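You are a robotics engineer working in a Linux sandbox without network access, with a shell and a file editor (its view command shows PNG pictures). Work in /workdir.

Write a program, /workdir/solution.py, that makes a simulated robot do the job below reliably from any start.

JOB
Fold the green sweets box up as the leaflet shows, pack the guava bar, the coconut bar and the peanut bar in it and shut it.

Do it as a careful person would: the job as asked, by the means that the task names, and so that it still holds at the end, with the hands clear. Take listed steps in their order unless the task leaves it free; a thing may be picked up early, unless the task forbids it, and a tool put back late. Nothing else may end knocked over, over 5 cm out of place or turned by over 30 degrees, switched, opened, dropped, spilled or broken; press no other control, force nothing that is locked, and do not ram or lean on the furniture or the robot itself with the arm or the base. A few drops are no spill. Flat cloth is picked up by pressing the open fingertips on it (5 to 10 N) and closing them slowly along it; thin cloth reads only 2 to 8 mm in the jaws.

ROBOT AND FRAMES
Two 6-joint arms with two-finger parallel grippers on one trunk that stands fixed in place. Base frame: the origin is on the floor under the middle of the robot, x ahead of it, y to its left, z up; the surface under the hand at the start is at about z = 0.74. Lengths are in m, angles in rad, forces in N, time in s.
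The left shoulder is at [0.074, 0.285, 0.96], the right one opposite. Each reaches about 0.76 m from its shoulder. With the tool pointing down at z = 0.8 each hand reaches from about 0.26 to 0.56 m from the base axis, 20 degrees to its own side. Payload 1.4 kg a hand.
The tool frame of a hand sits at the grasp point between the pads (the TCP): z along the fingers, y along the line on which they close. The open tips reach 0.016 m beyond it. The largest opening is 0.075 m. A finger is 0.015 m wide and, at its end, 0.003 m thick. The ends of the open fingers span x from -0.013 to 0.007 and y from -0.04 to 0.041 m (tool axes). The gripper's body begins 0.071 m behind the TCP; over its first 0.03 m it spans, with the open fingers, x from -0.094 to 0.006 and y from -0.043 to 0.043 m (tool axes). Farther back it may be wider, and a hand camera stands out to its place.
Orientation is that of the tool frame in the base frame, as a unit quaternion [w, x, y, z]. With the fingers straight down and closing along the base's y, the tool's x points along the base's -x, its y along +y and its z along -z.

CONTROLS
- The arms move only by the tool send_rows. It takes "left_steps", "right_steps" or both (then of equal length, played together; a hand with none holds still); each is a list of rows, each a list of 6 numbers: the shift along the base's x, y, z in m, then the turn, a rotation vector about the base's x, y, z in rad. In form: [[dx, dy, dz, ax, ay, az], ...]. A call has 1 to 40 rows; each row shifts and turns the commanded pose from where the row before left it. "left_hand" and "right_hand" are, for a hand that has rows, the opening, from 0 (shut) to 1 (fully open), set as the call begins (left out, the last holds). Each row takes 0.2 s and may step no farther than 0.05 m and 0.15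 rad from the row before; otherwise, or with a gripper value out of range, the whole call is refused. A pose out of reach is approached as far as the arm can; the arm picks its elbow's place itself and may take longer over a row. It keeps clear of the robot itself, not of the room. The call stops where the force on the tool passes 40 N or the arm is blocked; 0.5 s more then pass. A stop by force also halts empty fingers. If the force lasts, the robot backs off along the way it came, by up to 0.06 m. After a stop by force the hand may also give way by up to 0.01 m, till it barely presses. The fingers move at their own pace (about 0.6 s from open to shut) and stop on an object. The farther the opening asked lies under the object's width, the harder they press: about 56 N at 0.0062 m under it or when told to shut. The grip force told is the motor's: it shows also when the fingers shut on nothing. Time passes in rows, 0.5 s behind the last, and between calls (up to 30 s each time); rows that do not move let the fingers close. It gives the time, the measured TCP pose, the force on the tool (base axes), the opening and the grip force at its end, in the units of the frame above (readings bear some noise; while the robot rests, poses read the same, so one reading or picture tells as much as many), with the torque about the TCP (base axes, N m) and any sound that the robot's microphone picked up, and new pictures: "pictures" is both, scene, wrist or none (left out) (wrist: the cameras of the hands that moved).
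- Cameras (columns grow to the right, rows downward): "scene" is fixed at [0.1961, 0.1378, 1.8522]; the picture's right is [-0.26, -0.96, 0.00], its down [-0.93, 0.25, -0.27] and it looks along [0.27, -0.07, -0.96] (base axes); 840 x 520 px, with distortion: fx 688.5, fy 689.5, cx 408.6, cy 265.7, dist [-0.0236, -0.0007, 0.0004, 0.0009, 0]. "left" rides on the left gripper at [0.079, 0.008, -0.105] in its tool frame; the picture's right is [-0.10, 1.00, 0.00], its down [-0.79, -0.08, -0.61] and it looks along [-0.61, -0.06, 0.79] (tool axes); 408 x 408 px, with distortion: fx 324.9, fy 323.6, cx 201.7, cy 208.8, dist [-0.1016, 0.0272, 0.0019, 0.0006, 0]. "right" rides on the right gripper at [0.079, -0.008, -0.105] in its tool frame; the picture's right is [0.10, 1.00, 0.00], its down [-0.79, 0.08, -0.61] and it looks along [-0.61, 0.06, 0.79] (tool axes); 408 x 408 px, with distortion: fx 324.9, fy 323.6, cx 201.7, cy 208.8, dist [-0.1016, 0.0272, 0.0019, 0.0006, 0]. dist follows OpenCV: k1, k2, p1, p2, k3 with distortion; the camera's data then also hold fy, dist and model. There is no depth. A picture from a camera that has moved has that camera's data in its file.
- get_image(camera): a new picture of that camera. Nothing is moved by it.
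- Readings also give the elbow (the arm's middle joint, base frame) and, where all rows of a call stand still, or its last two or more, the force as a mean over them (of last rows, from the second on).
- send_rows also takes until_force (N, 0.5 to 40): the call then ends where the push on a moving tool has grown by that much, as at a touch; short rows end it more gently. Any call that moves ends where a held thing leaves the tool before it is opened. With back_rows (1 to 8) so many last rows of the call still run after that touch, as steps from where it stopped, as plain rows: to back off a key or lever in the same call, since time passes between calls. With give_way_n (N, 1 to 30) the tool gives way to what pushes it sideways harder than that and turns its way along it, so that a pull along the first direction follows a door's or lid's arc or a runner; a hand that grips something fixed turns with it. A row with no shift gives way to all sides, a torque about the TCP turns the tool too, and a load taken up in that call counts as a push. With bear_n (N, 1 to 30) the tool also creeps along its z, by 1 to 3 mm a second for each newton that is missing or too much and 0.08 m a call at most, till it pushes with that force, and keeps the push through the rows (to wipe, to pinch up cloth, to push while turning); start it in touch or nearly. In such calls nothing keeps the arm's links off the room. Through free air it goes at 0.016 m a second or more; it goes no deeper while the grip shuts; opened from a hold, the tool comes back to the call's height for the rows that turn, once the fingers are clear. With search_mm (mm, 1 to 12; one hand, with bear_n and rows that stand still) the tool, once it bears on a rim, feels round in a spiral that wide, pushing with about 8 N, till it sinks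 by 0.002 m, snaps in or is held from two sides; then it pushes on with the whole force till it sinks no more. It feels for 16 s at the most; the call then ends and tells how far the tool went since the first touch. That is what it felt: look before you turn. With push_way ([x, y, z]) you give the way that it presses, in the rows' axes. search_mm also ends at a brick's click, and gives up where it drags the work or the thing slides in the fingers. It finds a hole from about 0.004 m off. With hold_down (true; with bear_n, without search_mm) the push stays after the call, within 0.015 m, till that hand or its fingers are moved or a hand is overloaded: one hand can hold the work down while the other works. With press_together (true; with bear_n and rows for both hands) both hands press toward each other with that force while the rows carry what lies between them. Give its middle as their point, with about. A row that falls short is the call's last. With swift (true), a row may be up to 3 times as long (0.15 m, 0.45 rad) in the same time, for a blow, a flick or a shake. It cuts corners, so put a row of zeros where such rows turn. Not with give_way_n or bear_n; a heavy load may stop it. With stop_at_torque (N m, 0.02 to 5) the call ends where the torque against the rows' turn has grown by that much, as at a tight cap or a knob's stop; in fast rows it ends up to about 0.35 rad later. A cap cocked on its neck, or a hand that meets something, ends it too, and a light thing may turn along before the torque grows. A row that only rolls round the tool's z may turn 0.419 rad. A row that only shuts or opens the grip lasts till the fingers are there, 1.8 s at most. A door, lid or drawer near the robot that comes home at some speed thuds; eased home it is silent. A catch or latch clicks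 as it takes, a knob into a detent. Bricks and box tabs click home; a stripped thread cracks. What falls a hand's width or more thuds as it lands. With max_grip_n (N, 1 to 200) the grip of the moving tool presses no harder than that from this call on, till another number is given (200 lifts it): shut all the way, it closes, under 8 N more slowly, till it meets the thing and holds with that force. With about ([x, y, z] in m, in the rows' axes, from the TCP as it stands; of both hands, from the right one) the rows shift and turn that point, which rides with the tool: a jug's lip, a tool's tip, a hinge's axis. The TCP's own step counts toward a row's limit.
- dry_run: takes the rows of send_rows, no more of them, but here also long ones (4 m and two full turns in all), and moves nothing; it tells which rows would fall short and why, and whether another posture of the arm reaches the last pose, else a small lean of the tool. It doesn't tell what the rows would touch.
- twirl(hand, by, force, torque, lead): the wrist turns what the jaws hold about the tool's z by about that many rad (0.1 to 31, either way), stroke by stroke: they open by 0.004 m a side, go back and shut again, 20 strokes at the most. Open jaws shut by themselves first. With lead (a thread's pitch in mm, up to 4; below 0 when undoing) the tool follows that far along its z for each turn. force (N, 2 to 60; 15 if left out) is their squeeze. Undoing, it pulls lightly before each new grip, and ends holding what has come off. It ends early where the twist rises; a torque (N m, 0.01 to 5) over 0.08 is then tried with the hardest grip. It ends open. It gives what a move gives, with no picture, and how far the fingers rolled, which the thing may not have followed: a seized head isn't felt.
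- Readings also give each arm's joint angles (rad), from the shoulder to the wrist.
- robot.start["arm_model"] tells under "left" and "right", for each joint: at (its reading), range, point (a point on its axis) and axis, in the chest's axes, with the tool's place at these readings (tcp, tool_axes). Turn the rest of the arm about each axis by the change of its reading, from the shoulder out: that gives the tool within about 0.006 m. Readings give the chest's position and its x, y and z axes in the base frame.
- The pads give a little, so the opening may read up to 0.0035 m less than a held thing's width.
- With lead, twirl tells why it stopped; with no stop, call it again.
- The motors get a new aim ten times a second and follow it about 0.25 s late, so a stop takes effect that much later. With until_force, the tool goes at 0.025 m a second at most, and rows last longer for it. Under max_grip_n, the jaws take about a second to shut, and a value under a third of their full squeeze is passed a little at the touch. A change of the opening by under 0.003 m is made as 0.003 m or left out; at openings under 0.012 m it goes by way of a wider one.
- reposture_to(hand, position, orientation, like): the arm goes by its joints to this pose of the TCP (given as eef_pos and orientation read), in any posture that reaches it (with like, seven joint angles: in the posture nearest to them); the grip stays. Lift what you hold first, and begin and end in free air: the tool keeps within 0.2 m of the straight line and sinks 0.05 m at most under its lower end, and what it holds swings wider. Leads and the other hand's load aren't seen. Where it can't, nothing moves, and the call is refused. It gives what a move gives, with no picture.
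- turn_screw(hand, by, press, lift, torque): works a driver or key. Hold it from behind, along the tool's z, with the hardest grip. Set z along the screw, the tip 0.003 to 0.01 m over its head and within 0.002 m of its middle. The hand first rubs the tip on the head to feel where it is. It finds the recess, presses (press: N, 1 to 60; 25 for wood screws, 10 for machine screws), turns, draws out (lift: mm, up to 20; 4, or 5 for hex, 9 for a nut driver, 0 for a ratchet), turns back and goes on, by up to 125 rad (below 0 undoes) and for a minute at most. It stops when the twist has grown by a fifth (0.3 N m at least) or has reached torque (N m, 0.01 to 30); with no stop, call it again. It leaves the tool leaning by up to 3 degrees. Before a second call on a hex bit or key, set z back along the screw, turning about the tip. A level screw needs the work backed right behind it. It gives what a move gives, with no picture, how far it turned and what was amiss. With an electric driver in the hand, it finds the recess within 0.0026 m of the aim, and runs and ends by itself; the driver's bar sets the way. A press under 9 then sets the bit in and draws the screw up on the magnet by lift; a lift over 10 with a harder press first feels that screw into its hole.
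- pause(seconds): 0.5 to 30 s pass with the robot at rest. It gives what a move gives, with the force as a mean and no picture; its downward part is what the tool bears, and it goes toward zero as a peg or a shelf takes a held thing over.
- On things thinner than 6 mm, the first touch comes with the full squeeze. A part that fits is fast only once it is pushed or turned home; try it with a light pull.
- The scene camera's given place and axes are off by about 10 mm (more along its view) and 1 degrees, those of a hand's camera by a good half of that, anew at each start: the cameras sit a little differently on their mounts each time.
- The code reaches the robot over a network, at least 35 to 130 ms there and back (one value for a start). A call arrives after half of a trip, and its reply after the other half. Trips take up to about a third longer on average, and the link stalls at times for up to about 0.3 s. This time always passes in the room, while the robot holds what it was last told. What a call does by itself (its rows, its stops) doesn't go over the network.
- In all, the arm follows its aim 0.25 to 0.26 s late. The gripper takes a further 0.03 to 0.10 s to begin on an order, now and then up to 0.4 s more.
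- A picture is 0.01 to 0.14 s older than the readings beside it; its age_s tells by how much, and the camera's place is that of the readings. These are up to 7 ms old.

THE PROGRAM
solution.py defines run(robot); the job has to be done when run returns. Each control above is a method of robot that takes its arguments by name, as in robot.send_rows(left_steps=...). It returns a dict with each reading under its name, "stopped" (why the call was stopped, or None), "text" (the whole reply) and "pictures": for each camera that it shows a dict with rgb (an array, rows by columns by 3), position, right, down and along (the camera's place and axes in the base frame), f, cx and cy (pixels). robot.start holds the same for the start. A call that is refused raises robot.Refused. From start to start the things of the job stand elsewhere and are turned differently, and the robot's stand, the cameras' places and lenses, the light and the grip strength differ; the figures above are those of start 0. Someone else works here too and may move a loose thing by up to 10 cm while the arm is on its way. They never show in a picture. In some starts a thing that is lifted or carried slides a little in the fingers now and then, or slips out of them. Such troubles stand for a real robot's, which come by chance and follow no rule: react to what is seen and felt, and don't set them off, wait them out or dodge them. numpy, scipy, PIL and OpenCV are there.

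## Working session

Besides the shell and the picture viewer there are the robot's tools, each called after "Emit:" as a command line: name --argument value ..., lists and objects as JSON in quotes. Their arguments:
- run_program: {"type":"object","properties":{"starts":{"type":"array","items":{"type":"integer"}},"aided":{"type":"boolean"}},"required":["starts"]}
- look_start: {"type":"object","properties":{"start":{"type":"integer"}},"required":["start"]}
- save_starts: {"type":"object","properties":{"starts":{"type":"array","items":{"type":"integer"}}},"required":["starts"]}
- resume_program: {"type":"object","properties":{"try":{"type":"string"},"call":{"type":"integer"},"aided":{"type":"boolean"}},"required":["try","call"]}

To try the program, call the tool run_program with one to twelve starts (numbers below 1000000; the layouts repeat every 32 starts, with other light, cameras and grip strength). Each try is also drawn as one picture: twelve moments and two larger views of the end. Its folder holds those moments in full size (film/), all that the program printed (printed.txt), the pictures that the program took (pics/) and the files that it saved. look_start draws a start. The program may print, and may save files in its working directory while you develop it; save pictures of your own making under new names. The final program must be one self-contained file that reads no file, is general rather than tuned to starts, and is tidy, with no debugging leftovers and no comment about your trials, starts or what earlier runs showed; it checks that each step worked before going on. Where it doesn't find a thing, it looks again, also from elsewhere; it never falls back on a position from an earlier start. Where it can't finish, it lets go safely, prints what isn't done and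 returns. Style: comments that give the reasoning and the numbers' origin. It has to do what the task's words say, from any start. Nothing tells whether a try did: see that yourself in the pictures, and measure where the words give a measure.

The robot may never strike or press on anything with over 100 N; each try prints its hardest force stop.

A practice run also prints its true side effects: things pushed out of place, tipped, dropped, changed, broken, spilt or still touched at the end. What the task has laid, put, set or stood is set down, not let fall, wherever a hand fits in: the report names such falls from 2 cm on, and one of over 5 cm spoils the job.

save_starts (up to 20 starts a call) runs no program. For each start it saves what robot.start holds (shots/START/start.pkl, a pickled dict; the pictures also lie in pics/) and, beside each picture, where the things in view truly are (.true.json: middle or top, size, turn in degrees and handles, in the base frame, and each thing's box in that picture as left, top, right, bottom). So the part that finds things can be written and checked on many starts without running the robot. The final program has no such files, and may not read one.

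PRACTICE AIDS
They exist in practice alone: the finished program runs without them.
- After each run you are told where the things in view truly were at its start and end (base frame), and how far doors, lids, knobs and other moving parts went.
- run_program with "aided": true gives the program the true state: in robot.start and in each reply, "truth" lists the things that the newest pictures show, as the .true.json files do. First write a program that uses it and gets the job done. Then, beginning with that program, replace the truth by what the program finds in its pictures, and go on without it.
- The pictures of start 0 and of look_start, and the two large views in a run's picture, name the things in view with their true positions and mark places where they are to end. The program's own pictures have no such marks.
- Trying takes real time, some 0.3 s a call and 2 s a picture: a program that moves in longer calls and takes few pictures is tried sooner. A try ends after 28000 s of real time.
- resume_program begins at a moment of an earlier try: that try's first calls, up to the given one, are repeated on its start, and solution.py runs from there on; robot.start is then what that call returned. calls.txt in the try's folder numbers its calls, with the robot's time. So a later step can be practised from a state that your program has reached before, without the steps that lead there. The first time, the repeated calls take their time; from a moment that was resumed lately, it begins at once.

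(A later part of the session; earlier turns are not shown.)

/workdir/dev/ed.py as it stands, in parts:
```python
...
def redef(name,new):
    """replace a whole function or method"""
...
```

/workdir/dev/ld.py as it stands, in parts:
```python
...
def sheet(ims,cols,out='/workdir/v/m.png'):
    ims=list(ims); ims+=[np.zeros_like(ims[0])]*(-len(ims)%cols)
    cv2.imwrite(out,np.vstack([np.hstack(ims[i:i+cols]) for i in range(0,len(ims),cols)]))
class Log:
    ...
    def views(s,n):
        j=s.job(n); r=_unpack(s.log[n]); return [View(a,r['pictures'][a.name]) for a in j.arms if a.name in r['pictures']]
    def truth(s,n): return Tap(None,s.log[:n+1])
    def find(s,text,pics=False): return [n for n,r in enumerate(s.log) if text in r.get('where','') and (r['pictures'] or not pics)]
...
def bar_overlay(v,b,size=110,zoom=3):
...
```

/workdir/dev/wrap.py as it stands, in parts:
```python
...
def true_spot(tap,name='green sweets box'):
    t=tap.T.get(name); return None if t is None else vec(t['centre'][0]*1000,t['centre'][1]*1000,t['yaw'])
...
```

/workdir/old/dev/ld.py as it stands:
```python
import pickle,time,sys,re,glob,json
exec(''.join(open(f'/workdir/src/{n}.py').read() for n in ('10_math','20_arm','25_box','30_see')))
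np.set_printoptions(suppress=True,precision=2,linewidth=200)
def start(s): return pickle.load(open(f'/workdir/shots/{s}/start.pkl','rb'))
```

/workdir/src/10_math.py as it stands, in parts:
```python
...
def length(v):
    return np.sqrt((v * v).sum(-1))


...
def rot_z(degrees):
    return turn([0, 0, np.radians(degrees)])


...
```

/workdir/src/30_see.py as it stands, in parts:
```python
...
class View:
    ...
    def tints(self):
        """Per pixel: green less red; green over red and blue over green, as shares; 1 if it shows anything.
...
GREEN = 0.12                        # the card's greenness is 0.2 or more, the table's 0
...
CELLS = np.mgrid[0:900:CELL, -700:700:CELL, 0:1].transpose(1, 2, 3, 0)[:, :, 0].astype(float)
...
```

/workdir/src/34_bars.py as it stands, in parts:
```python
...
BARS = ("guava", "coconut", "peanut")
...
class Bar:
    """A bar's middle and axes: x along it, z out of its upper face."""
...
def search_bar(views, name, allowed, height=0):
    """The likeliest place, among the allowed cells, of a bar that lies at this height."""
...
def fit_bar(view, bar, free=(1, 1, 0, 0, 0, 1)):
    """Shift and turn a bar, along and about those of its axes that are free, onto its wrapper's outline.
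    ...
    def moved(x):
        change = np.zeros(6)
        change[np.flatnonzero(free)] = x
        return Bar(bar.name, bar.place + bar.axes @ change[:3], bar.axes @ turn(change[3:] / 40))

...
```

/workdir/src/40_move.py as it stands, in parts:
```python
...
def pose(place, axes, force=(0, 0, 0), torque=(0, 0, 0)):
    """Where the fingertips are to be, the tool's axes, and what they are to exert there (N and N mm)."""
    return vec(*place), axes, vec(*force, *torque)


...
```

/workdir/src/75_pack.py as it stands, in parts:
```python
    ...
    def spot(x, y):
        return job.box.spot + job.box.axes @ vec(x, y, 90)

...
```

```bash
cd /workdir && cat dev/ld.py dev/wrap.py dev/hooks.py dev/build.sh dev/e dev/ed.py; ls runs | tail -12; ls runs/061_start15
```

```text
import pickle,time,sys,re,glob,json,os
exec(''.join(open(f).read() for f in sorted(glob.glob('/workdir/src/*.py')))+'RESUME=None\n'+open('/workdir/dev/wrap.py').read())
def start(s): return pickle.load(open(f'/workdir/shots/{s}/start.pkl','rb'))
def overlay(view,box,camera=None,zoom=2,reach=3):
    camera=camera or view.camera
    im=cv2.resize(view.picture['rgb'][...,::-1],None,fx=zoom,fy=zoom,interpolation=cv2.INTER_CUBIC).copy()
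    pts,out,panel,sc,miss=match_borders(view,view.tints,camera,box,reach)
    for p,m in zip(view.project(pts,camera),miss):
        cv2.circle(im,tuple(np.rint((p+.5)*zoom-.5).astype(int)),1,(255,255,0) if abs(m)<1.5 else (0,0,255),-1)
    return im
def sheet(ims,cols,out='/workdir/v/m.png'):
    ims=list(ims); ims+=[np.zeros_like(ims[0])]*(-len(ims)%cols)
    cv2.imwrite(out,np.vstack([np.hstack(ims[i:i+cols]) for i in range(0,len(ims),cols)]))
class Log:
    def __init__(s,run): s.dir=glob.glob(f'/workdir/runs/{run}*')[0]; s.log=pickle.load(open(s.dir+'/log.pkl','rb')); s.tap=Tap(None,s.log[:1])
    def job(s,n,after=False):
        j=Job(s.tap); r=s.log[n]; restore(j,r.get('after',r['state']) if after else r['state'],s.log)
        for a in j.arms: a.read(r)
        return j
    def views(s,n):
        j=s.job(n); r=_unpack(s.log[n]); return [View(a,r['pictures'][a.name]) for a in j.arms if a.name in r['pictures']]
    def truth(s,n): return Tap(None,s.log[:n+1])
    def find(s,text,pics=False): return [n for n,r in enumerate(s.log) if text in r.get('where','') and (r['pictures'] or not pics)]
    def trace(s,A,B,skip='settle'):
        f=lambda v:','.join('%.0f'%u for u in v); T=s.truth(A-1); last=dict(T.A); lb=None
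        for n in range(A,min(B+1,len(s.log))):
            r=s.log[n]; T.note(r)
            if r['where'].startswith(skip) and n+1<len(s.log) and s.log[n+1]['where'].startswith(skip): continue
            j=s.job(n); b=j.box; t=[]; loc=lambda p:(p-b.place)@b.axes
            for a in j.arms:
                if a.name+'_steps' in r['call'] and (np.abs(r['call'][a.name+'_steps']).max()>1e-5 or a.name+'_hand' in r['call']):
                    t+=[a.name[0].upper(),f(loc(a.pose()[0])),'g',f(loc(a.pose(a.goal)[0])),'F',f(np.array(r[a.name+'_ft_force'])@b.axes),'w%.0f'%a.width]
            for k in CREASES:
                if abs(T.A.get(k,0)-last.get(k,0))>2.5: last[k]=T.A[k]; t.append(f'{short(k)}{T.A[k]:.0f}')
            tr=T.T.get('green sweets box')
            if tr:
                now=np.r_[true_spot(T),tr['centre'][2]*1000-741,tr['tilt']]
                if lb is None or np.abs(wrap(now-lb)).max()>1.5: lb=now; t.append('box '+f(now))
            print(n,r['where'].split()[0],*t,'STOP' if r['stopped'] else '',r.get('heard') or '')
def bar_overlay(v,b,size=110,zoom=3):
    c=v.project(b.place); ims=[]
    for src in (v.picture['rgb'][...,::-1].copy(),cv2.cvtColor(((verdict(v,b.name).prod(2)+1)*127).astype(np.uint8),cv2.COLOR_GRAY2BGR)):
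        im=cv2.warpAffine(src,np.array([[zoom,0,(size/2-c[0])*zoom],[0,zoom,(size/2-c[1])*zoom]]),(size*zoom,)*2,flags=cv2.INTER_CUBIC)
        for z,col in ((1,(255,0,0)),(-1,(0,200,0))):
            p=v.project((np.array([[1,1,z],[1,-1,z],[-1,-1,z],[-1,1,z]])*BAR/2)@b.axes.T+b.place)
            cv2.polylines(im,[np.rint((p-c+size/2)*zoom).astype(np.int32)],True,col,1)
        ims.append(im)
    return np.hstack(ims)


# ================================================================ development wrapper
import pickle, time, traceback, copy, sys
np.set_printoptions(suppress=True,precision=1,linewidth=200)
def _pack(r):
    r=dict(r); r['pictures']={k:{**p,'rgb':cv2.imencode('.png',p['rgb'])[1]} for k,p in (r.get('pictures') or {}).items() if k!='scene'}; return r
def _unpack(r):
    r=dict(r); r['pictures']={k:{**p,'rgb':cv2.imdecode(p['rgb'],1)} for k,p in r['pictures'].items()}; return r
_ARM='errors table_colour carries command goal lead bias push q width grip'.split()
def snap(job):
    plain={k:v for k,v in job.__dict__.items() if k not in 'robot left right arms box table bars tips sightings'.split()}
    return copy.deepcopy(dict(plain=plain,arms=[{k:getattr(a,k) for k in _ARM} for a in job.arms],box=(job.box.spot,job.box.angles),
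        bars={n:(b.place,b.axes) for n,b in job.bars.items()},stage=TAP.stage))
def restore(job,s,log):
    s=copy.deepcopy(s); s['plain'].pop('heard',0); job.__dict__.update(s['plain'])
    for a,d in zip(job.arms,s['arms']): a.__dict__.update(d)
    job.box=Box(*s['box'][0],s['box'][1]); job.bars={n:Bar(n,*b) for n,b in s['bars'].items()}
    job.table=Table.__new__(Table); job.table.__dict__.update(log[0].get('table',{}))
class Tap:
    def __init__(s,robot,old=None):
        s.robot=robot; s.log=old or [_pack(robot.start)]; s.start=_unpack(s.log[0]); s.stage=0; s.job=None
        s.Refused=robot.Refused if robot else KeyboardInterrupt; s.A={}; s.T={}; s.live=True
        for r in s.log: s.note(r)
    @property
    def n(s): return len(s.log)-1
    def note(s,r):
        s.last=r
        for t in r.get('truth',[]):
            if 'now' in t and t['name'][17:] in LONG: s.A[LONG[t['name'][17:]]]=t['now']
            elif 'centre' in t: s.T[t['name']]=t
    def send_rows(s,**k):
        r=_pack(s.robot.send_rows(**k)); r['call']=k; r['state']=snap(s.job); f=sys._getframe(1); w=[]
        while f and len(w)<2:
            if f.f_code.co_name not in ('play','move','go','move_both','g','travel','approach'): w.append(f'{f.f_code.co_name}:{f.f_lineno-f.f_code.co_firstlineno}')
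            f=f.f_back
        r['where']=' '.join(w)
        if r['stopped'] or 'short by' in r['text']:
            t=[l for l in r['text'].split('\n') if 'short by' in l or 'stopped in' in l][0]
            print(len(s.log),'STOP',w[0],t.replace('out of reach, approached as far as the arm can','').replace('the force on the tool passed its limit at','').split('(the readings')[0][:130])
        if r.get('heard'): print(len(s.log),'heard',r['heard'])
        s.log.append(r); r=_unpack(r); s.note(r); return r
LONG={'front wall':'front','back wall':'back','lid':'lid','tuck flap':'tuck'}
for s_,n_ in ((1,'right'),(-1,'left')):
    LONG|={f'{n_} outer wall':('outer',s_),f'{n_} wall top':('top',s_),f'{n_} inner wall':('inner',s_),f'{n_} front ear':('front ear',s_),f'{n_} back ear':('back ear',s_),f'{n_} lid wing':('wing',s_)}
def short(k): return k[0].upper() if isinstance(k,str) else ('R' if k[1]>0 else 'L')+''.join(w[0] for w in k[0].split()).upper()
def fmt(A,lim=2.5): return ' '.join(f'{short(k)}{A[k]:.0f}' for k in CREASES if abs(A.get(k,0))>lim)
def true_spot(tap,name='green sweets box'):
    t=tap.T.get(name); return None if t is None else vec(t['centre'][0]*1000,t['centre'][1]*1000,t['yaw'])
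_run=run; STAGES='prepare fold_walls fold_sides pack_bars shut_box'.split()
def run(robot):
    global TAP
    old=None
    if robot.start['t']>0:
        import glob,os
        for d in sorted(glob.glob('/workdir/runs/*/calls.txt'))[::-1]:
            d=os.path.dirname(d)
            if any(f" {robot.start['t']+e:.1f} s" in open(d+'/calls.txt').read() for e in np.arange(-1,1.05,.1)) and os.path.exists(d+'/log.pkl'):
                lg=pickle.load(open(d+'/log.pkl','rb')); k=[i for i,r in enumerate(lg) if all(np.allclose(r[q],robot.start[q],rtol=0,atol=e) for q,e in (('t',1.05),('left_eef_pos',.008),('right_eef_pos',.008)))]
                k.sort(key=lambda i:abs(lg[i]['t']-robot.start['t'])+200*sum(length(vec(*lg[i][q])-robot.start[q]) for q in ('left_eef_pos','right_eef_pos')))
                if k and 'state' in lg[k[0]]: old=lg[:k[0]+1]; break
        assert old,[robot.start[q] for q in ('t','left_eef_pos','right_eef_pos')]
        if any(old[-1][q]!=robot.start[q] for q in ('t','left_eef_pos')): print([(old[-1][q],robot.start[q]) for q in ('t','left_eef_pos')])
    TAP=Tap(robot,old); s0=old and (old[-1].get('after') or old[-1]['state']); init=Job.__init__
    def init2(job,r):
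        init(job,r); TAP.job=job
        if old:
            restore(job,s0,old)
            for a in job.arms: a.read(old[-1])
    Job.__init__=init2
    for i,name in enumerate(STAGES):
        def stage(job,i=i,f=globals()[name]):
            TAP.stage=i
            if old and 'exp' in globals():
                if i==s0['stage']: exp(job)
            elif (not old or i>=s0['stage']) and i<=globals().get('LAST',9): f(job)
        globals()[name]=stage
    out=sys.stdout; sys.stdout=open('full.txt','w',buffering=1)
    try: _run(TAP)
    except Exception: traceback.print_exc(limit=-4,file=sys.stdout)
    finally:
        if TAP.job.table: TAP.log[0]['table']=TAP.job.table.__dict__
        pickle.dump(TAP.log,open('log.pkl','wb')); print('calls',TAP.n,'t',TAP.last['t']); sys.stdout=out; t=open('full.txt').read().split('\n'); print('troubles',sum('Trouble' in l for l in t),'|',t[-3][:200])
def _hook(cls,name,after):
    f=getattr(cls,name) if cls else globals()[name]
    def g(*a,**k):
        r=f(*a,**k); after(r,*a,**k); TAP.log[-1]['after']=snap(TAP.job)
        return r
    setattr(cls,name,g) if cls else globals().__setitem__(name,g)
def _n(v): return ','.join('%.0f'%u for u in v)
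_last={}
def _state(job):
    t=true_spot(TAP); e=job.box.spot; A=job.box.angles
    s=f'{TAP.n} t{TAP.last["t"]:.0f} {_n(e)}'
    if t is not None: s+=f' d{_n(np.r_[(e-t)[:2],wrap(e[2]-t[2])])}'
    for k in CREASES:
        a,b=A[k],TAP.A.get(k,A[k])
        if abs(a-b)>(11 if k in job.locked else 8): s+=f' {short(k)}{a:.0f}!{b:.0f}'
        elif abs(b-_last.get(k,0))>4: s+=f' {short(k)}{b:.0f}'; _last[k]=b
    return s
_hook(Job,'attempt',lambda r,job,what,step:print(step.__name__[:4] if 0 else ' '.join(w for w in what.split() if w not in('the','a'))[:14],_state(job)))
_hook(Job,'calibrate',lambda r,job,*a:print('cal',_state(job),len(job.sightings[-1][1])))
def _bars(job):
    return ' '.join(f'{n[0]}({_n(b.spot)})'+(f'd({_n((b.spot-t)[:2])})' if (t:=true_spot(TAP,n+" bar")) is not None and length((b.spot-t)[:2])>20 else '') for n,b in job.bars.items())
_hook(Job,'find_bars',lambda r,job,*a:print(TAP.n,'bars',_bars(job)) if TAP.n<20 or 'd(' in _bars(job) else None)
_hook(None,'choose_stations',lambda r,job:print('W',job.crosswise) if length(job.crosswise-CROSSWISE) else None)
_hook(None,'park',lambda r,job,name,needed:print(TAP.n,'parked',name[0],_n(job.bars[name].spot)))
_hook(Job,'see',lambda r,job,*a:print(f'({r.seen}/{r.missing})',end=' ') if r.missing>0.12*r.seen else None)
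#!/bin/bash
# build.sh final | build.sh [extra.py]
cd /workdir
if [ "$1" = final ]; then cat src/*.py > solution.py; exit; fi
cat src/*.py $1 dev/wrap.py dev/hooks.py > solution.py
python -c "import ast;ast.parse(open('solution.py').read())"
#!/bin/bash
cd /workdir; { echo "import sys; sys.path.insert(0,'/workdir/dev'); from ed import *"; cat; } > /tmp/ed1.py; python /tmp/ed1.py && dev/build.sh "$@"
import glob
def rep(old,new,count=1):
    hits=[f for f in sorted(glob.glob('/workdir/src/*.py')) if old in open(f).read()]
    n=sum(open(f).read().count(old) for f in hits)
    assert n==count or (count==0 and n), (n,old[:70])
    for f in hits: s=open(f).read(); open(f,'w').write(s.replace(old,new))
def redef(name,new):
    """replace a whole function or method"""
    import re
    hits=[]
    for f in sorted(glob.glob('/workdir/src/*.py')):
        L=open(f).read().split('\n')
        for i,l in enumerate(L):
            m=re.match(r'(\s*)(def|class) '+name+r'[(:]',l)
            if m and len(m[1])==len(new.lstrip('\n'))-len(new.lstrip()): hits.append((f,L,i,len(m[1])))
    assert len(hits)==1,(name,len(hits))
    f,L,i,ind=hits[0]; j=i+1
    while j<len(L) and (not L[j].strip() or len(L[j])-len(L[j].lstrip())>ind): j+=1
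    while not L[j-1].strip(): j-=1
    open(f,'w').write('\n'.join(L[:i]+new.strip('\n').split('\n')+L[j:]))
053_start0
054_start0
055_start0
056_start0
057_start0
058_start0
059_start0
060_start0
061_start1
061_start11
061_start14
061_start15
calls.txt
film
film.png
full.txt
log.pkl
pics
printed.txt
solution.py
```

```bash
cd /workdir && cat runs/061_start15/full.txt; echo ------; cat runs/061_start11/full.txt; echo -----; cat runs/061_start1/full.txt
```

```text
cal 14 t42 467,-17,-159 d9,2,1 12
14 bars g(432,256,-54) c(476,-348,6) p(532,244,-72)
29 parked c 400,-441,-0
Trouble on the way to move the guava bar aside: the guava bar is not where it was.
64 parked g 381,322,-1
77 parked p 381,426,0
lay blank cros 81 t181 400,17,-172 d9,2,1
lay blank cros 85 t192 395,18,-176 d8,2,0
lay blank cros 89 t203 392,20,-176 d9,2,1
lay blank cros 93 t214 391,19,-176 d9,2,1
lay blank cros 97 t224 391,19,-177 d9,1,1
lay blank cros 101 t235 389,20,-177 d9,2,1
cal 131 t350 389,20,-177 d9,2,1 27
141 STOP pry:21 stopped in row 1 (left hand):  40 N 
Trouble on the way to lift the front's edge: a hand was stopped on its way.
lift front's e 152 t384 387,21,-177 d7,2,1
161 STOP pry:21 stopped in row 1 (left hand):  40 N 
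Trouble on the way to lift the front's edge: a hand was stopped on its way.
lift front's e 170 t413 388,19,-177 d8,2,1
lift front's e 182 t442 386,17,-177 d8,3,1 F15
lift tuck's ed 194 t472 385,15,-177 d8,2,1 T19
raise walls 227 t538 384,-7,-175 d9,0,1 F91 B82 RFE-21 RBE-6 LFE-21 LBE-6
set box straig 247 t590 419,-19,-90 d10,2,1
fold ears in 271 t646 420,-18,-90 d10,3,1 F79 B64 RFE98 RBE92
fold ears in 295 t706 420,-19,-90 d10,2,1 F74 LFE98 LBE70
raise side 318 t752 419,-13,-89 d11,4,1 F91 RO36
346 heard click, click
fold side wall 354 t811 415,-10,-92 d10,3,1 B90 RFE90 RO90 RT80 RI99 LBE75
raise side 381 t854 410,-11,-93 d10,2,0 LBE88 LO37
419 heard click, click
fold side wall 427 t923 411,-12,-93 d12,2,0 LFE90 LO90 LT80 LI99
(439/75) pack guava bar 453 t968 409,-10,-93 d10,3,1
Trouble on the way to pack the coconut bar: the coconut bar is not where it was.
(442/57) pack coconut b 475 t1008 410,-11,-93 d11,2,1
Trouble on the way to pack the coconut bar: the coconut bar is not where it was.
(439/76) pack coconut b 493 t1045 409,-11,-93 d10,2,1
Trouble on the way to pack the coconut bar: the coconut bar is not where it was.
(441/72) pack coconut b 509 t1080 410,-11,-93 d11,2,1
Trouble on the way to pack the coconut bar: the coconut bar is not where it was.
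(439/75) pack coconut b 524 t1113 410,-11,-93 d11,2,1
Trouble on the way to pack the coconut bar: the coconut bar is not where it was.
(440/76) pack coconut b 540 t1149 409,-11,-93 d10,2,1
Trouble on the way to pack the coconut bar: the coconut bar is not where it was.
(440/72) pack coconut b 557 t1184 410,-11,-93 d11,2,1
Stopped: it did not work to pack the coconut bar. Not done: pack the bars; shut the box.
calls 562 t 1193.3
------
cal 14 t41 485,-60,-48 d-3,-2,0 11
14 bars g(644,296,-72) c(384,-320,-84) p(460,300,42)
30 parked c 380,-442,1
48 parked p 380,321,-1
lay blank cros 52 t126 417,-23,-106 d-3,-4,-0
(100/458) lay blank cros 56 t141 388,7,-150 d-3,-3,-0
lay blank cros 60 t166 386,16,-172 d-3,-3,-1
lay blank cros 64 t177 387,19,-178 d-3,-2,-0
cal 94 t292 386,17,-178 d-4,-4,-0 28
lift front's e 105 t327 385,18,-178 d-4,-3,-0 F14
lift tuck's ed 116 t355 384,17,-178 d-4,-3,-0 T18
raise walls 141 t415 383,-4,-177 d-3,-4,0 F91 B80 RFE-24 LFE-24
set box straig 160 t468 423,-21,-90 d-2,-4,-1
fold ears in 184 t525 423,-20,-89 d-3,-3,-0 F79 B63 RFE96 RBE89
fold ears in 207 t584 424,-22,-90 d-2,-5,-1 F74 LFE98 LBE94
raise side 229 t631 425,-18,-89 d-1,-3,-0 F89 RO35
256 heard click, click
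fold side wall 264 t688 422,-17,-90 d-1,-3,-0 B90 RFE90 RO90 RT80 RI99 LBE75
raise side 287 t729 421,-21,-91 d-2,-5,-0 LBE84!75 LO36
321 heard click, click
fold side wall 329 t797 424,-18,-91 d-1,-5,-0 LFE90 LBE90 LO90 LT83 LI97
358 parked g 383,426,1
(423/61) pack guava bar 381 t901 424,-17,-91 d-2,-4,-0
Trouble on the way to pack the coconut bar: the coconut bar is not where it was.
(425/54) pack coconut b 396 t933 424,-18,-91 d-2,-5,-0
(428/57) pack coconut b 412 t972 424,-19,-91 d-1,-6,-0
Trouble on the way to pack the coconut bar: the coconut bar is not where it was.
(426/55) pack coconut b 426 t1004 424,-18,-91 d-1,-5,-0
Trouble on the way to pack the coconut bar: the coconut bar is out of reach.
(160/291) (374/76) pack coconut b 446 t1060 368,-57,-90 d-3,-5,-0
(423/55) set box straig 459 t1087 422,-23,-90 d-1,-6,-1
Trouble on the way to pack the coconut bar: the coconut bar is out of reach.
(425/55) pack coconut b 469 t1111 422,-22,-90 d-1,-5,-1
Trouble on the way to pack the coconut bar: the coconut bar is not where it was.
(416/56) pack coconut b 482 t1146 422,-22,-90 d-1,-5,-1
Stopped: it did not work to pack the coconut bar. Not done: pack the bars; shut the box.
calls 487 t 1155.2
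-----
cal 14 t42 382,-136,-86 d-15,-11,-1 12
14 bars g(276,40,66) c(432,-460,0)d(-25,-11) p(484,116,-72)
W [ 360.  -40. -183.]
29 parked c 363,-502,-1
37 STOP carry:12 stopped in row 1 (left hand): the held thing left the tool; the commanded pose is now the measured one
Trouble on the way to move the peanut bar aside: a hand was stopped on its way.
51 bars g(276,40,66) c(364,-500,0)d(-26,-12) p(480,120,-72)
67 parked p 367,275,-1
82 parked g 363,381,-0
(62/445) lay blank cros 86 t193 384,-129,-125 d-15,-11,-2
(140/378) lay blank cros 90 t221 351,-57,-153 d-13,-11,-2
lay blank cros 94 t248 355,-44,-172 d-12,-11,-2
lay blank cros 98 t260 358,-41,-177 d-12,-11,-2
lay blank cros 102 t271 359,-41,-178 d-12,-11,-1
107 bars g(364,380,0) c(364,-500,0)d(-26,-12) p(364,272,0)
cal 132 t385 355,-37,-178 d-16,-7,-1 28
140 STOP pry:24 left hand : row 1 (row 1: the arm would meet the robot's body; short by 0.01 m and 0.035 rad)
Trouble on the way to lift the front's edge: a hand was stopped on its way.
145 STOP draw_back:3 left hand : row 1 (row 1: the arm would meet the robot's body; short by 0.017 m and 0.017 rad)
146 STOP draw_back:3 left hand : row 1 (row 1: the arm would meet the robot's body; short by 0.017 m and 0.017 rad)
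lift front's e 148 t420 342,-23,-177 d-15,-7,-1
149 STOP pry:17 left hand : row 8 (row 8: the arm would meet the robot's body; short by 0.022 m and 0.0 rad)
Trouble on the way to lift the front's edge: a hand was stopped on its way.
lift front's e 160 t442 342,-23,-177 d-15,-7,-1
167 STOP pry:20 left hand : row 7 (row 7: the arm would meet the robot's body; short by 0.011 m and 0.035 rad)
Trouble on the way to lift the front's edge: a hand was stopped on its way.
173 STOP draw_back:3 left hand : row 1 (row 1: the arm would meet the robot's body; short by 0.016 m and 0.017 rad)
174 STOP draw_back:3 left hand : row 1 (row 1: the arm would meet the robot's body; short by 0.018 m and 0.017 rad)
lift front's e 176 t468 341,-22,-177 d-16,-6,-1
Trouble on the way to lift the front's edge: something is in the left hand's way.
lift front's e 186 t488 342,-22,-177 d-15,-6,-1
Stopped: it did not work to lift the front's edge. Not done: raise the front and back walls; fold the side walls; pack the bars; shut the box.
calls 191 t 498.6
```

```bash
cd /workdir && dev/x <<'E'
ims=[]
for run,ns in (('061_start15',None),('061_start11',None)):
    L=Log(run); ns=L.find('pick_up',True); print(run,ns)
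    for n in ns:
        j=L.job(n); 
        if 'guava' in j.packed and 'coconut' not in j.packed and len(ims)<(4 if run.endswith('15') else 8):
            v=L.views(n)[0]; aim=j.bars['coconut'].spot
            near = (length(CELLS - aim * (1, 1, 0)) < 40)
            b0=search_bar([v],'coconut',near); b,sh=fit_bar(v,b0)
            print(n,aim,b0.spot,b.spot,sh,true_spot(L.truth(n),'coconut bar'))
            ims.append(bar_overlay(v,b,size=200,zoom=2))
sheet(ims,2)
E
```

```text
061_start15 [15, 19, 31, 35, 51, 55, 65, 67, 429, 434, 455, 461, 477, 481, 495, 498, 511, 513, 526, 528, 542, 545]
455 [ 396. -440.    0.] [ 400. -440.    0.] [ 399.4 -440.4    0.3] True [ 385. -440.  179.]
461 [ 399.4 -440.4    0.3] [ 396. -440.   -6.] [ 398.7 -438.8    0.1] False [ 385. -440.  179.]
477 [ 396. -440.    0.] [ 400. -444.   -6.] [ 398.8 -440.8   -0.8] True [ 385. -440.  179.]
481 [ 398.8 -440.8   -0.8] [ 396. -440.   -6.] [ 399.  -438.7    0.9] False [ 385. -440.  179.]
061_start11 [15, 20, 32, 38, 331, 340, 346, 359, 362, 383, 398, 400, 414, 428, 471]
383 [ 376. -444.    6.] [ 396. -476.  -18.] [ 409.6 -481.4  -14.4] False [ 440. -484.  173.]
398 [ 448. -504.   -6.] [ 448. -504.  -12.] [ 448.  -504.5   -9.8] True [ 455. -498.  171.]
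400 [ 448.  -504.5   -9.8] [ 448. -500.  -12.] [ 448.  -501.3   -9.3] True [ 455. -498.  171.]
414 [ 448.  -501.3   -9.3] [ 448. -508.  -66.] [ 451.3 -515.3  -66. ] False [ 426.  -39. -180.]
```

View /workdir/v/m.png

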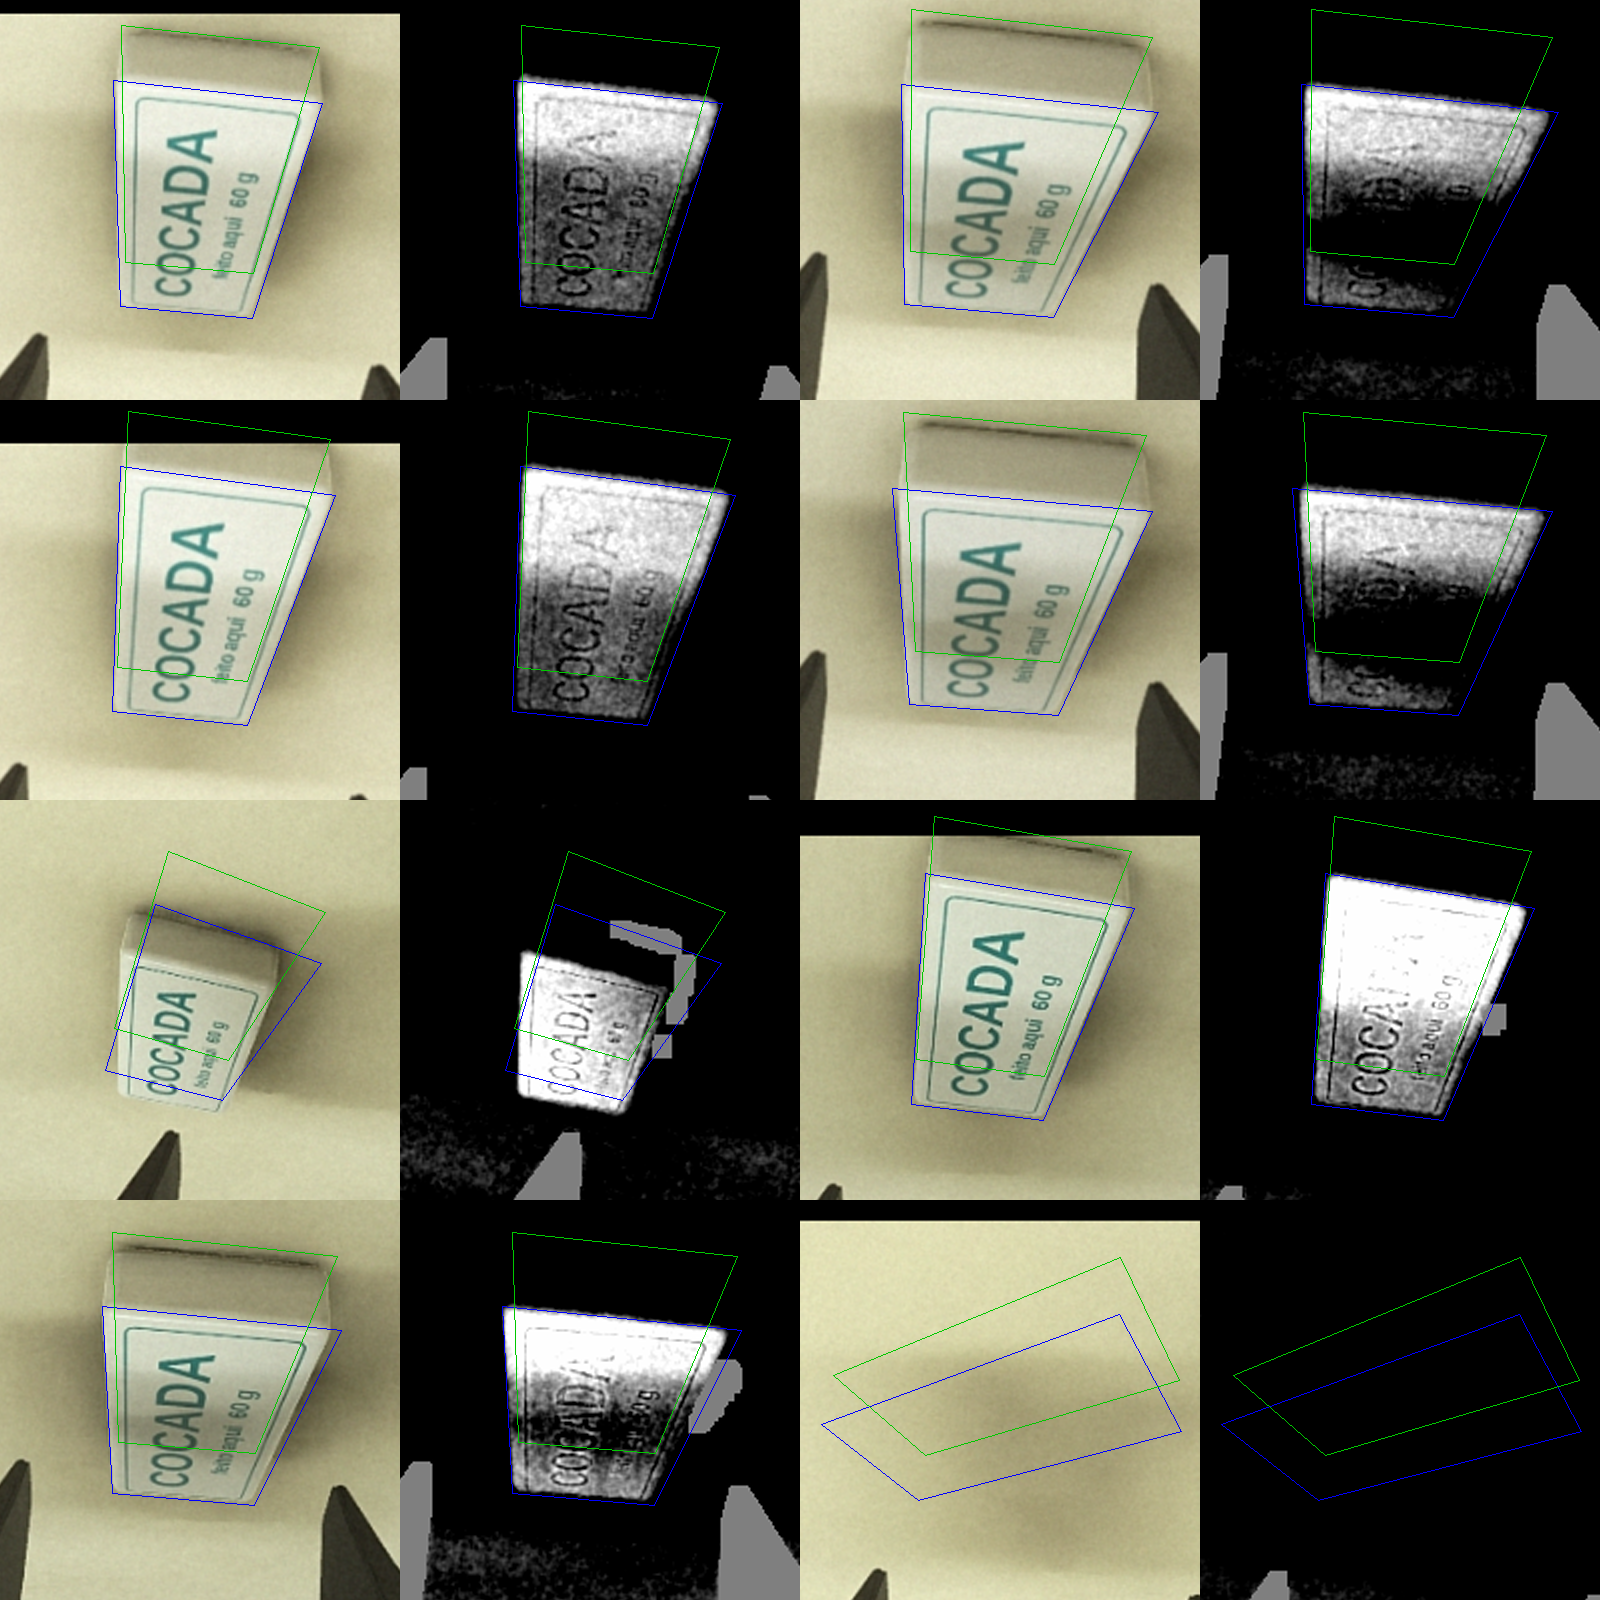

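```bash
cd /workdir && dev/x <<'E'
ims=[]
for run in ('061_start15','061_start11','061_start14'):
    L=Log(run); ns=L.find('look_into_box',True); print(run,ns)
    for n in ns:
        v=L.views(n)[0]
        b=v.tints[...,2]
        ims.append(np.hstack([v.picture['rgb'][...,::-1],cv2.applyColorMap(np.clip((b+0.15)/0.25*255,0,255).astype(np.uint8),cv2.COLORMAP_JET)]))
L=Log('061_start15')
for n in (461,481):
    v=L.views(n)[0]; b=v.tints[...,2]
    ims.append(np.hstack([v.picture['rgb'][...,::-1],cv2.applyColorMap(np.clip((b+0.15)/0.25*255,0,255).astype(np.uint8),cv2.COLORMAP_JET)]))
sheet(ims,2)
E
```

```text
061_start15 [452]
061_start11 [380, 411]
061_start14 [340, 366, 384]
```

View /workdir/v/m.png

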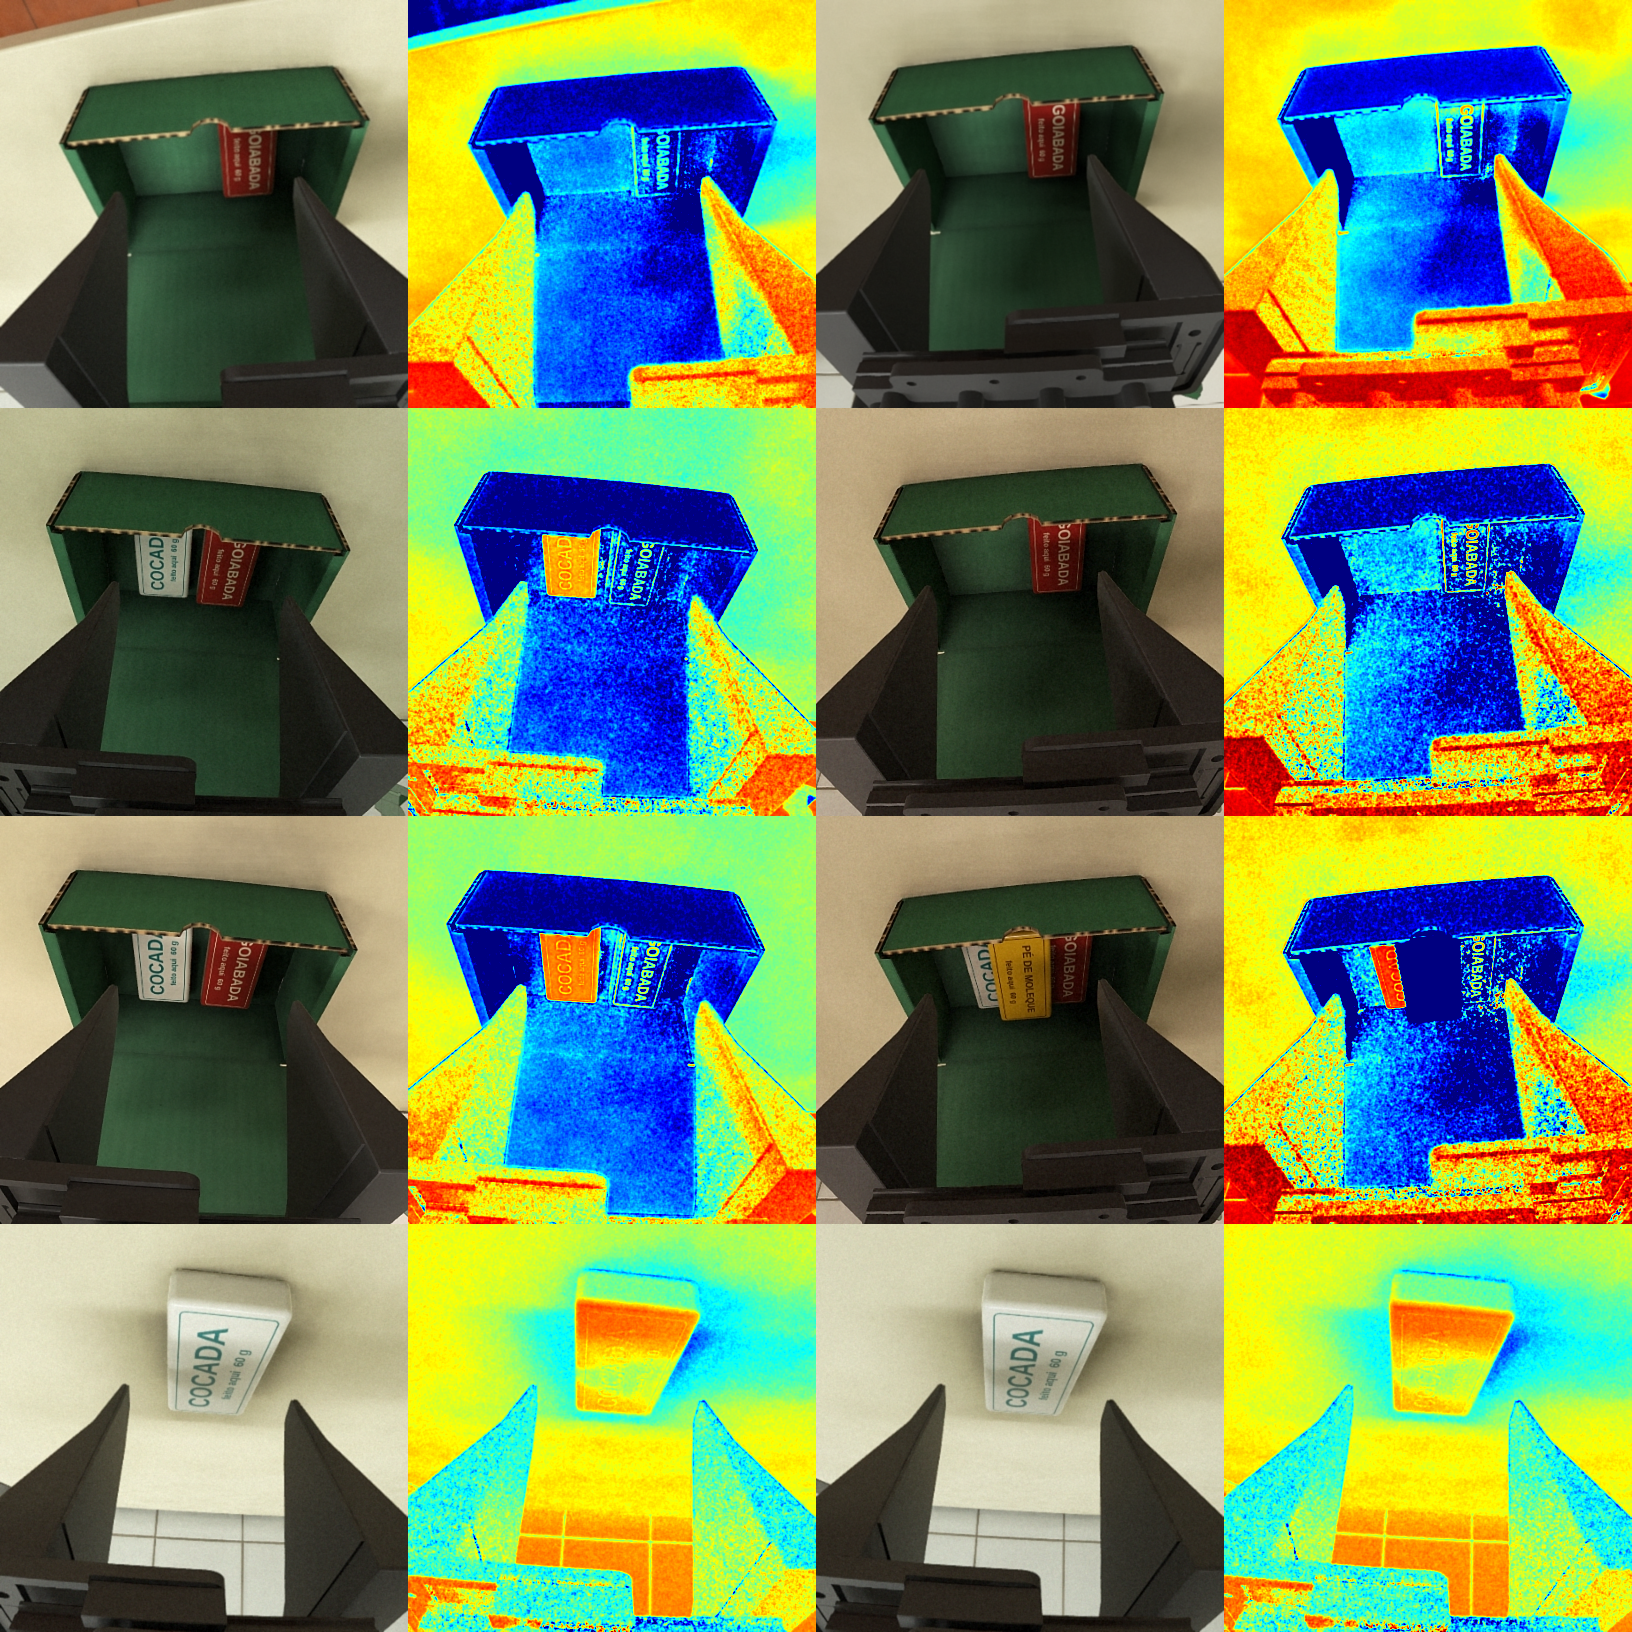

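```bash
cd /workdir && dev/e <<'E'
redef('verdict','''
def margin(view, what):
    """Per pixel: how well its tints suit this thing; 0 is midway between its own and those of its surroundings."""
    _, green, blue, _ = view.tints.transpose(2, 0, 1)
    margins = {"card": [(green - GREEN) / 0.05],
               "table": [(0.08 - np.abs(green)) / 0.02, (0.028 - blue) / 0.01, (blue + 0.15) / 0.02],
               "guava": [(-0.18 - green) / 0.1, (blue + 0.12) / 0.05],
               "peanut": [(-0.27 - blue) / 0.1, (green + 0.25) / 0.05],
               "coconut": [(blue - 0.028) / 0.02, (green + 0.1) / 0.05]}[what]
    return np.min(margins, axis=0)


def verdict(view, what, least=-1):
    """Per pixel: how surely it shows this thing, from `least` to 1, and whether it shows anything."""
    return np.dstack([np.clip(margin(view, what), least, 1), view.tints[..., 3]])
''')
rep('''    image, camera = verdict(view, bar.name), view.camera
    image[..., 0] = cv2.morphologyEx(image.prod(2), cv2.MORPH_CLOSE, np.ones((5, 5)))     # without the print
''','''    # Shade tints the white wrapper like the table, but the table beside it still more: so compare the two.
    image, camera = verdict(view, bar.name, -6 if bar.name == "coconut" else -1), view.camera
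    image[..., 0] = cv2.morphologyEx(image.prod(2), cv2.MORPH_CLOSE, np.ones((5, 5)))     # without the print
''')
rep("return (inside - outside)[..., 0] / 2, np.minimum","return np.clip((inside - outside)[..., 0] / 2, -1, 1), np.minimum")
rep("    return moved(x), sum(edges > 0.3)","    fit_bar.e=edges\n    return moved(x), sum(edges > 0.3)")
rep('''            best = score.max(), Bar(name, place, rot_z(yaw))
    return best[1]''','''            best = score.max(), Bar(name, place, rot_z(yaw))
    search_bar.s=best[0]
    return best[1]''')
E
dev/x <<'E'
np.set_printoptions(precision=2)
for run in ('061_start15','061_start11','061_start14','061_start1/','060_start0'):
    L=Log(run); ns=L.find('pick_up',True)+L.find('park',True); print(run)
    for n in ns:
        j=L.job(n); v=L.views(n)[0]; tip=v.arm.pose()[0]
        name=min(j.bars,key=lambda k:length((j.bars[k].place-tip)[:2])); aim=j.bars[name].spot
        if 'park' in L.log[n]['where'].split()[0]: name='coconut'; aim=tip*(1,1,0)
        if name!='coconut': continue
        near = (length(CELLS - aim * (1, 1, 0)) < 40)
        b0=search_bar([v],name,near); b,sh=fit_bar(v,b0)
        print(n,name,'%.2f'%search_bar.s,b.spot.round(),sh,fit_bar.e,true_spot(L.truth(n),name+' bar'))
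    for n in L.find('survey',True)[3::4]:
        j=L.job(max(n,20)); vs=[v for k in range(n-3,n+1) for v in L.views(k)]
        for v in vs: v.arm.errors=getattr(j,v.arm.name).errors; v.arm.table_colour=getattr(j,v.arm.name).table_colour
        print(' survey',n,end=' ')
        for name in BARS:
            b=search_bar(vs,name,j.table.support>15); t=true_spot(L.truth(n),name+' bar')
            print(name[0],'%.2f'%search_bar.s,'ok' if length((b.spot-t)[:2])<40 else 'BAD%s'%b.spot.round(),'P' if name in j.packed else '',end=' | ')
        print()
E
```

```text
061_start15
15 coconut 1.31 [ 480. -350.    4.] True [1. 1. 1. 1.] [ 465. -351. -177.]
19 coconut 1.02 [ 480. -352.    3.] True [1. 1. 1. 1.] [ 465. -351. -177.]
455 coconut 0.62 [ 400. -441.   -0.] True [1.  0.8 1.  1. ] [ 385. -440.  179.]
461 coconut 0.40 [ 399. -439.   -0.] True [1.   1.   1.   0.99] [ 385. -440.  179.]
477 coconut 0.60 [ 399. -441.   -0.] True [1. 1. 1.] [ 385. -440.  179.]
481 coconut 0.38 [ 399. -439.   -0.] True [1.   1.   1.   0.99] [ 385. -440.  179.]
495 coconut 0.62 [ 400. -440.   -1.] True [1. 1. 1.] [ 385. -440.  179.]
498 coconut 0.40 [ 397. -439.   -0.] True [1.   1.   1.   0.99] [ 385. -440.  179.]
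511 coconut 0.62 [ 398. -440.   -1.] True [1. 1. 1.] [ 385. -440.  179.]
513 coconut 0.36 [ 398. -439.   -0.] True [1.   1.   1.   0.99] [ 385. -440.  179.]
526 coconut 0.63 [ 399. -440.   -1.] True [1. 1. 1.] [ 385. -440.  179.]
528 coconut 0.39 [ 395. -439.   -0.] True [1.   1.   1.   0.98] [ 385. -440.  179.]
542 coconut 0.61 [ 399. -441.   -0.] True [1. 1. 1.] [ 385. -440.  179.]
545 coconut 0.36 [ 398. -440.   -0.] True [1.   1.   0.99 0.99] [ 385. -440.  179.]
15 coconut 1.31 [ 480. -350.    4.] True [1. 1. 1. 1.] [ 465. -351. -177.]
19 coconut 1.02 [ 480. -352.    3.] True [1. 1. 1. 1.] [ 465. -351. -177.]
29 coconut 1.36 [ 400. -441.   -1.] True [1. 1. 1. 1.] [ 385. -440.  179.]
64 coconut 0.06 [398. 341.  -3.] False [-0.03  0.2  -0.25  0.66] [ 385. -440.  179.]
77 coconut 0.02 [407. 469.  -9.] False [0.01 0.11 0.27 1.  ] [ 385. -440.  179.]
 survey 5 g 1.43 ok  | c 1.47 ok  | p 1.57 ok  | 
 survey 49 g 1.43 ok  | c 1.47 ok  | p 1.51 ok  | 
 survey 106 g 1.39 ok  | c 1.45 ok  | p 1.63 ok  | 
 survey 232 g 1.37 ok  | c 1.45 ok  | p 1.63 ok  | 
 survey 474 g 1.50 ok P | c 1.47 ok  | p 1.62 ok  | 
 survey 492 g 1.49 ok P | c 1.44 ok  | p 1.63 ok  | 
 survey 508 g 1.50 ok P | c 1.45 ok  | p 1.63 ok  | 
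 survey 523 g 1.51 ok P | c 1.45 ok  | p 1.61 ok  | 
 survey 539 g 1.49 ok P | c 1.43 ok  | p 1.64 ok  | 
 survey 556 g 1.49 ok P | c 1.43 ok  | p 1.63 ok  | 
061_start11
15 coconut 1.09 [ 386. -319.  -85.] True [0.97 1.   1.   0.77] [ 389. -316.   95.]
20 coconut 0.90 [ 386. -319.  -85.] True [1.   1.   1.   0.81] [ 389. -316.   95.]
383 coconut 0.59 [ 407. -482.   -9.] False [-0.02 -0.52  0.9   0.87] [ 440. -484.  173.]
398 coconut 1.03 [ 448. -504.  -10.] True [1.   0.97 1.  ] [ 455. -498.  171.]
400 coconut 0.70 [ 447. -501.  -11.] True [1.   1.   0.91 1.  ] [ 455. -498.  171.]
414 coconut 0.00 [ 447. -519.  -50.] False [-0.13 -0.34  0.04 -0.43] [ 426.  -39. -180.]
428 coconut 0.70 [421. -41.  -1.] True [1.   0.99 1.   1.  ] [ 426.  -39. -180.]
471 coconut 0.33 [407. -49.  -6.] True [0.76 0.74 0.33] [ 412.  -54. -179.]
15 coconut 1.09 [ 386. -319.  -85.] True [0.97 1.   1.   0.77] [ 389. -316.   95.]
20 coconut 0.90 [ 386. -319.  -85.] True [1.   1.   1.   0.81] [ 389. -316.   95.]
30 coconut 1.49 [ 380. -442.    1.] True [1. 1. 1. 1.] [ 385. -436. -179.]
48 coconut 0.02 [401. 364.  -5.] False [-0.01 -0.02  0.19  1.  ] [ 385. -436. -179.]
358 coconut 0.15 [416. 448. -33.] False [-0.07  0.05  0.07  0.31] [ 385. -436. -179.]
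 survey 5 g 1.35 ok  | c 1.67 ok  | p 1.53 ok  | 
 survey 69 g 1.34 ok  | c 1.57 ok  | p 1.59 ok  | 
 survey 146 g 1.32 ok  | c 1.57 ok  | p 1.46 ok  | 
 survey 338 g 1.39 ok  | c 1.58 ok  | p 1.51 ok  | 
 survey 395 g 1.51 ok P | c 1.59 ok  | p 1.46 ok  | 
 survey 425 g 1.56 ok P | c 1.31 ok  | p 1.50 ok  | 
 survey 436 g 1.54 ok P | c 1.04 ok  | p 1.50 ok  | 
 survey 445 g 1.52 ok P | c 1.04 ok  | p 1.48 ok  | 
 survey 468 g 1.55 ok P | c 1.01 ok  | p 1.49 ok  | 
 survey 481 g 1.57 ok P | c 1.03 ok  | p 1.51 ok  | 
061_start14
15 coconut 1.38 [ 429. -414.  -59.] True [1.   1.   0.99 1.  ] [ 444. -407.  122.]
20 coconut 1.08 [ 430. -414.  -59.] True [1.   1.   0.92 0.99] [ 444. -407.  122.]
343 coconut 0.98 [ 358. -443.   -1.] True [1. 1. 1.] [ 376. -434. -179.]
349 coconut 0.82 [ 358. -441.   -1.] True [1.   1.   0.98 0.99] [ 376. -434. -179.]
15 coconut 1.38 [ 429. -414.  -59.] True [1.   1.   0.99 1.  ] [ 444. -407.  122.]
20 coconut 1.08 [ 430. -414.  -59.] True [1.   1.   0.92 0.99] [ 444. -407.  122.]
29 coconut 1.48 [ 361. -442.   -1.] True [1. 1. 1. 1.] [ 376. -434. -179.]
44 coconut 0.08 [376. 351.  63.] False [ 0.16  0.16 -0.07  0.22] [ 376. -434. -179.]
61 coconut 0.04 [401. 417. -81.] False [0.   0.32 0.05 0.15] [ 376. -434. -179.]
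 survey 5 g 1.43 ok  | c 1.70 ok  | p 1.59 ok  | 
 survey 78 g 1.52 ok  | c 1.56 ok  | p 1.65 ok  | 
 survey 156 g 1.47 ok  | c 1.60 ok  | p 1.62 ok  | Traceback (most recent call last):
  File "/tmp/an8928.py", line 4, in <module>
    L=Log(run); ns=L.find('pick_up',True)+L.find('park',True); print(run)
  File "<string>", line 15, in __init__
FileNotFoundError: [Errno 2] No such file or directory: '/workdir/runs/061_start1/film/log.pkl'
```

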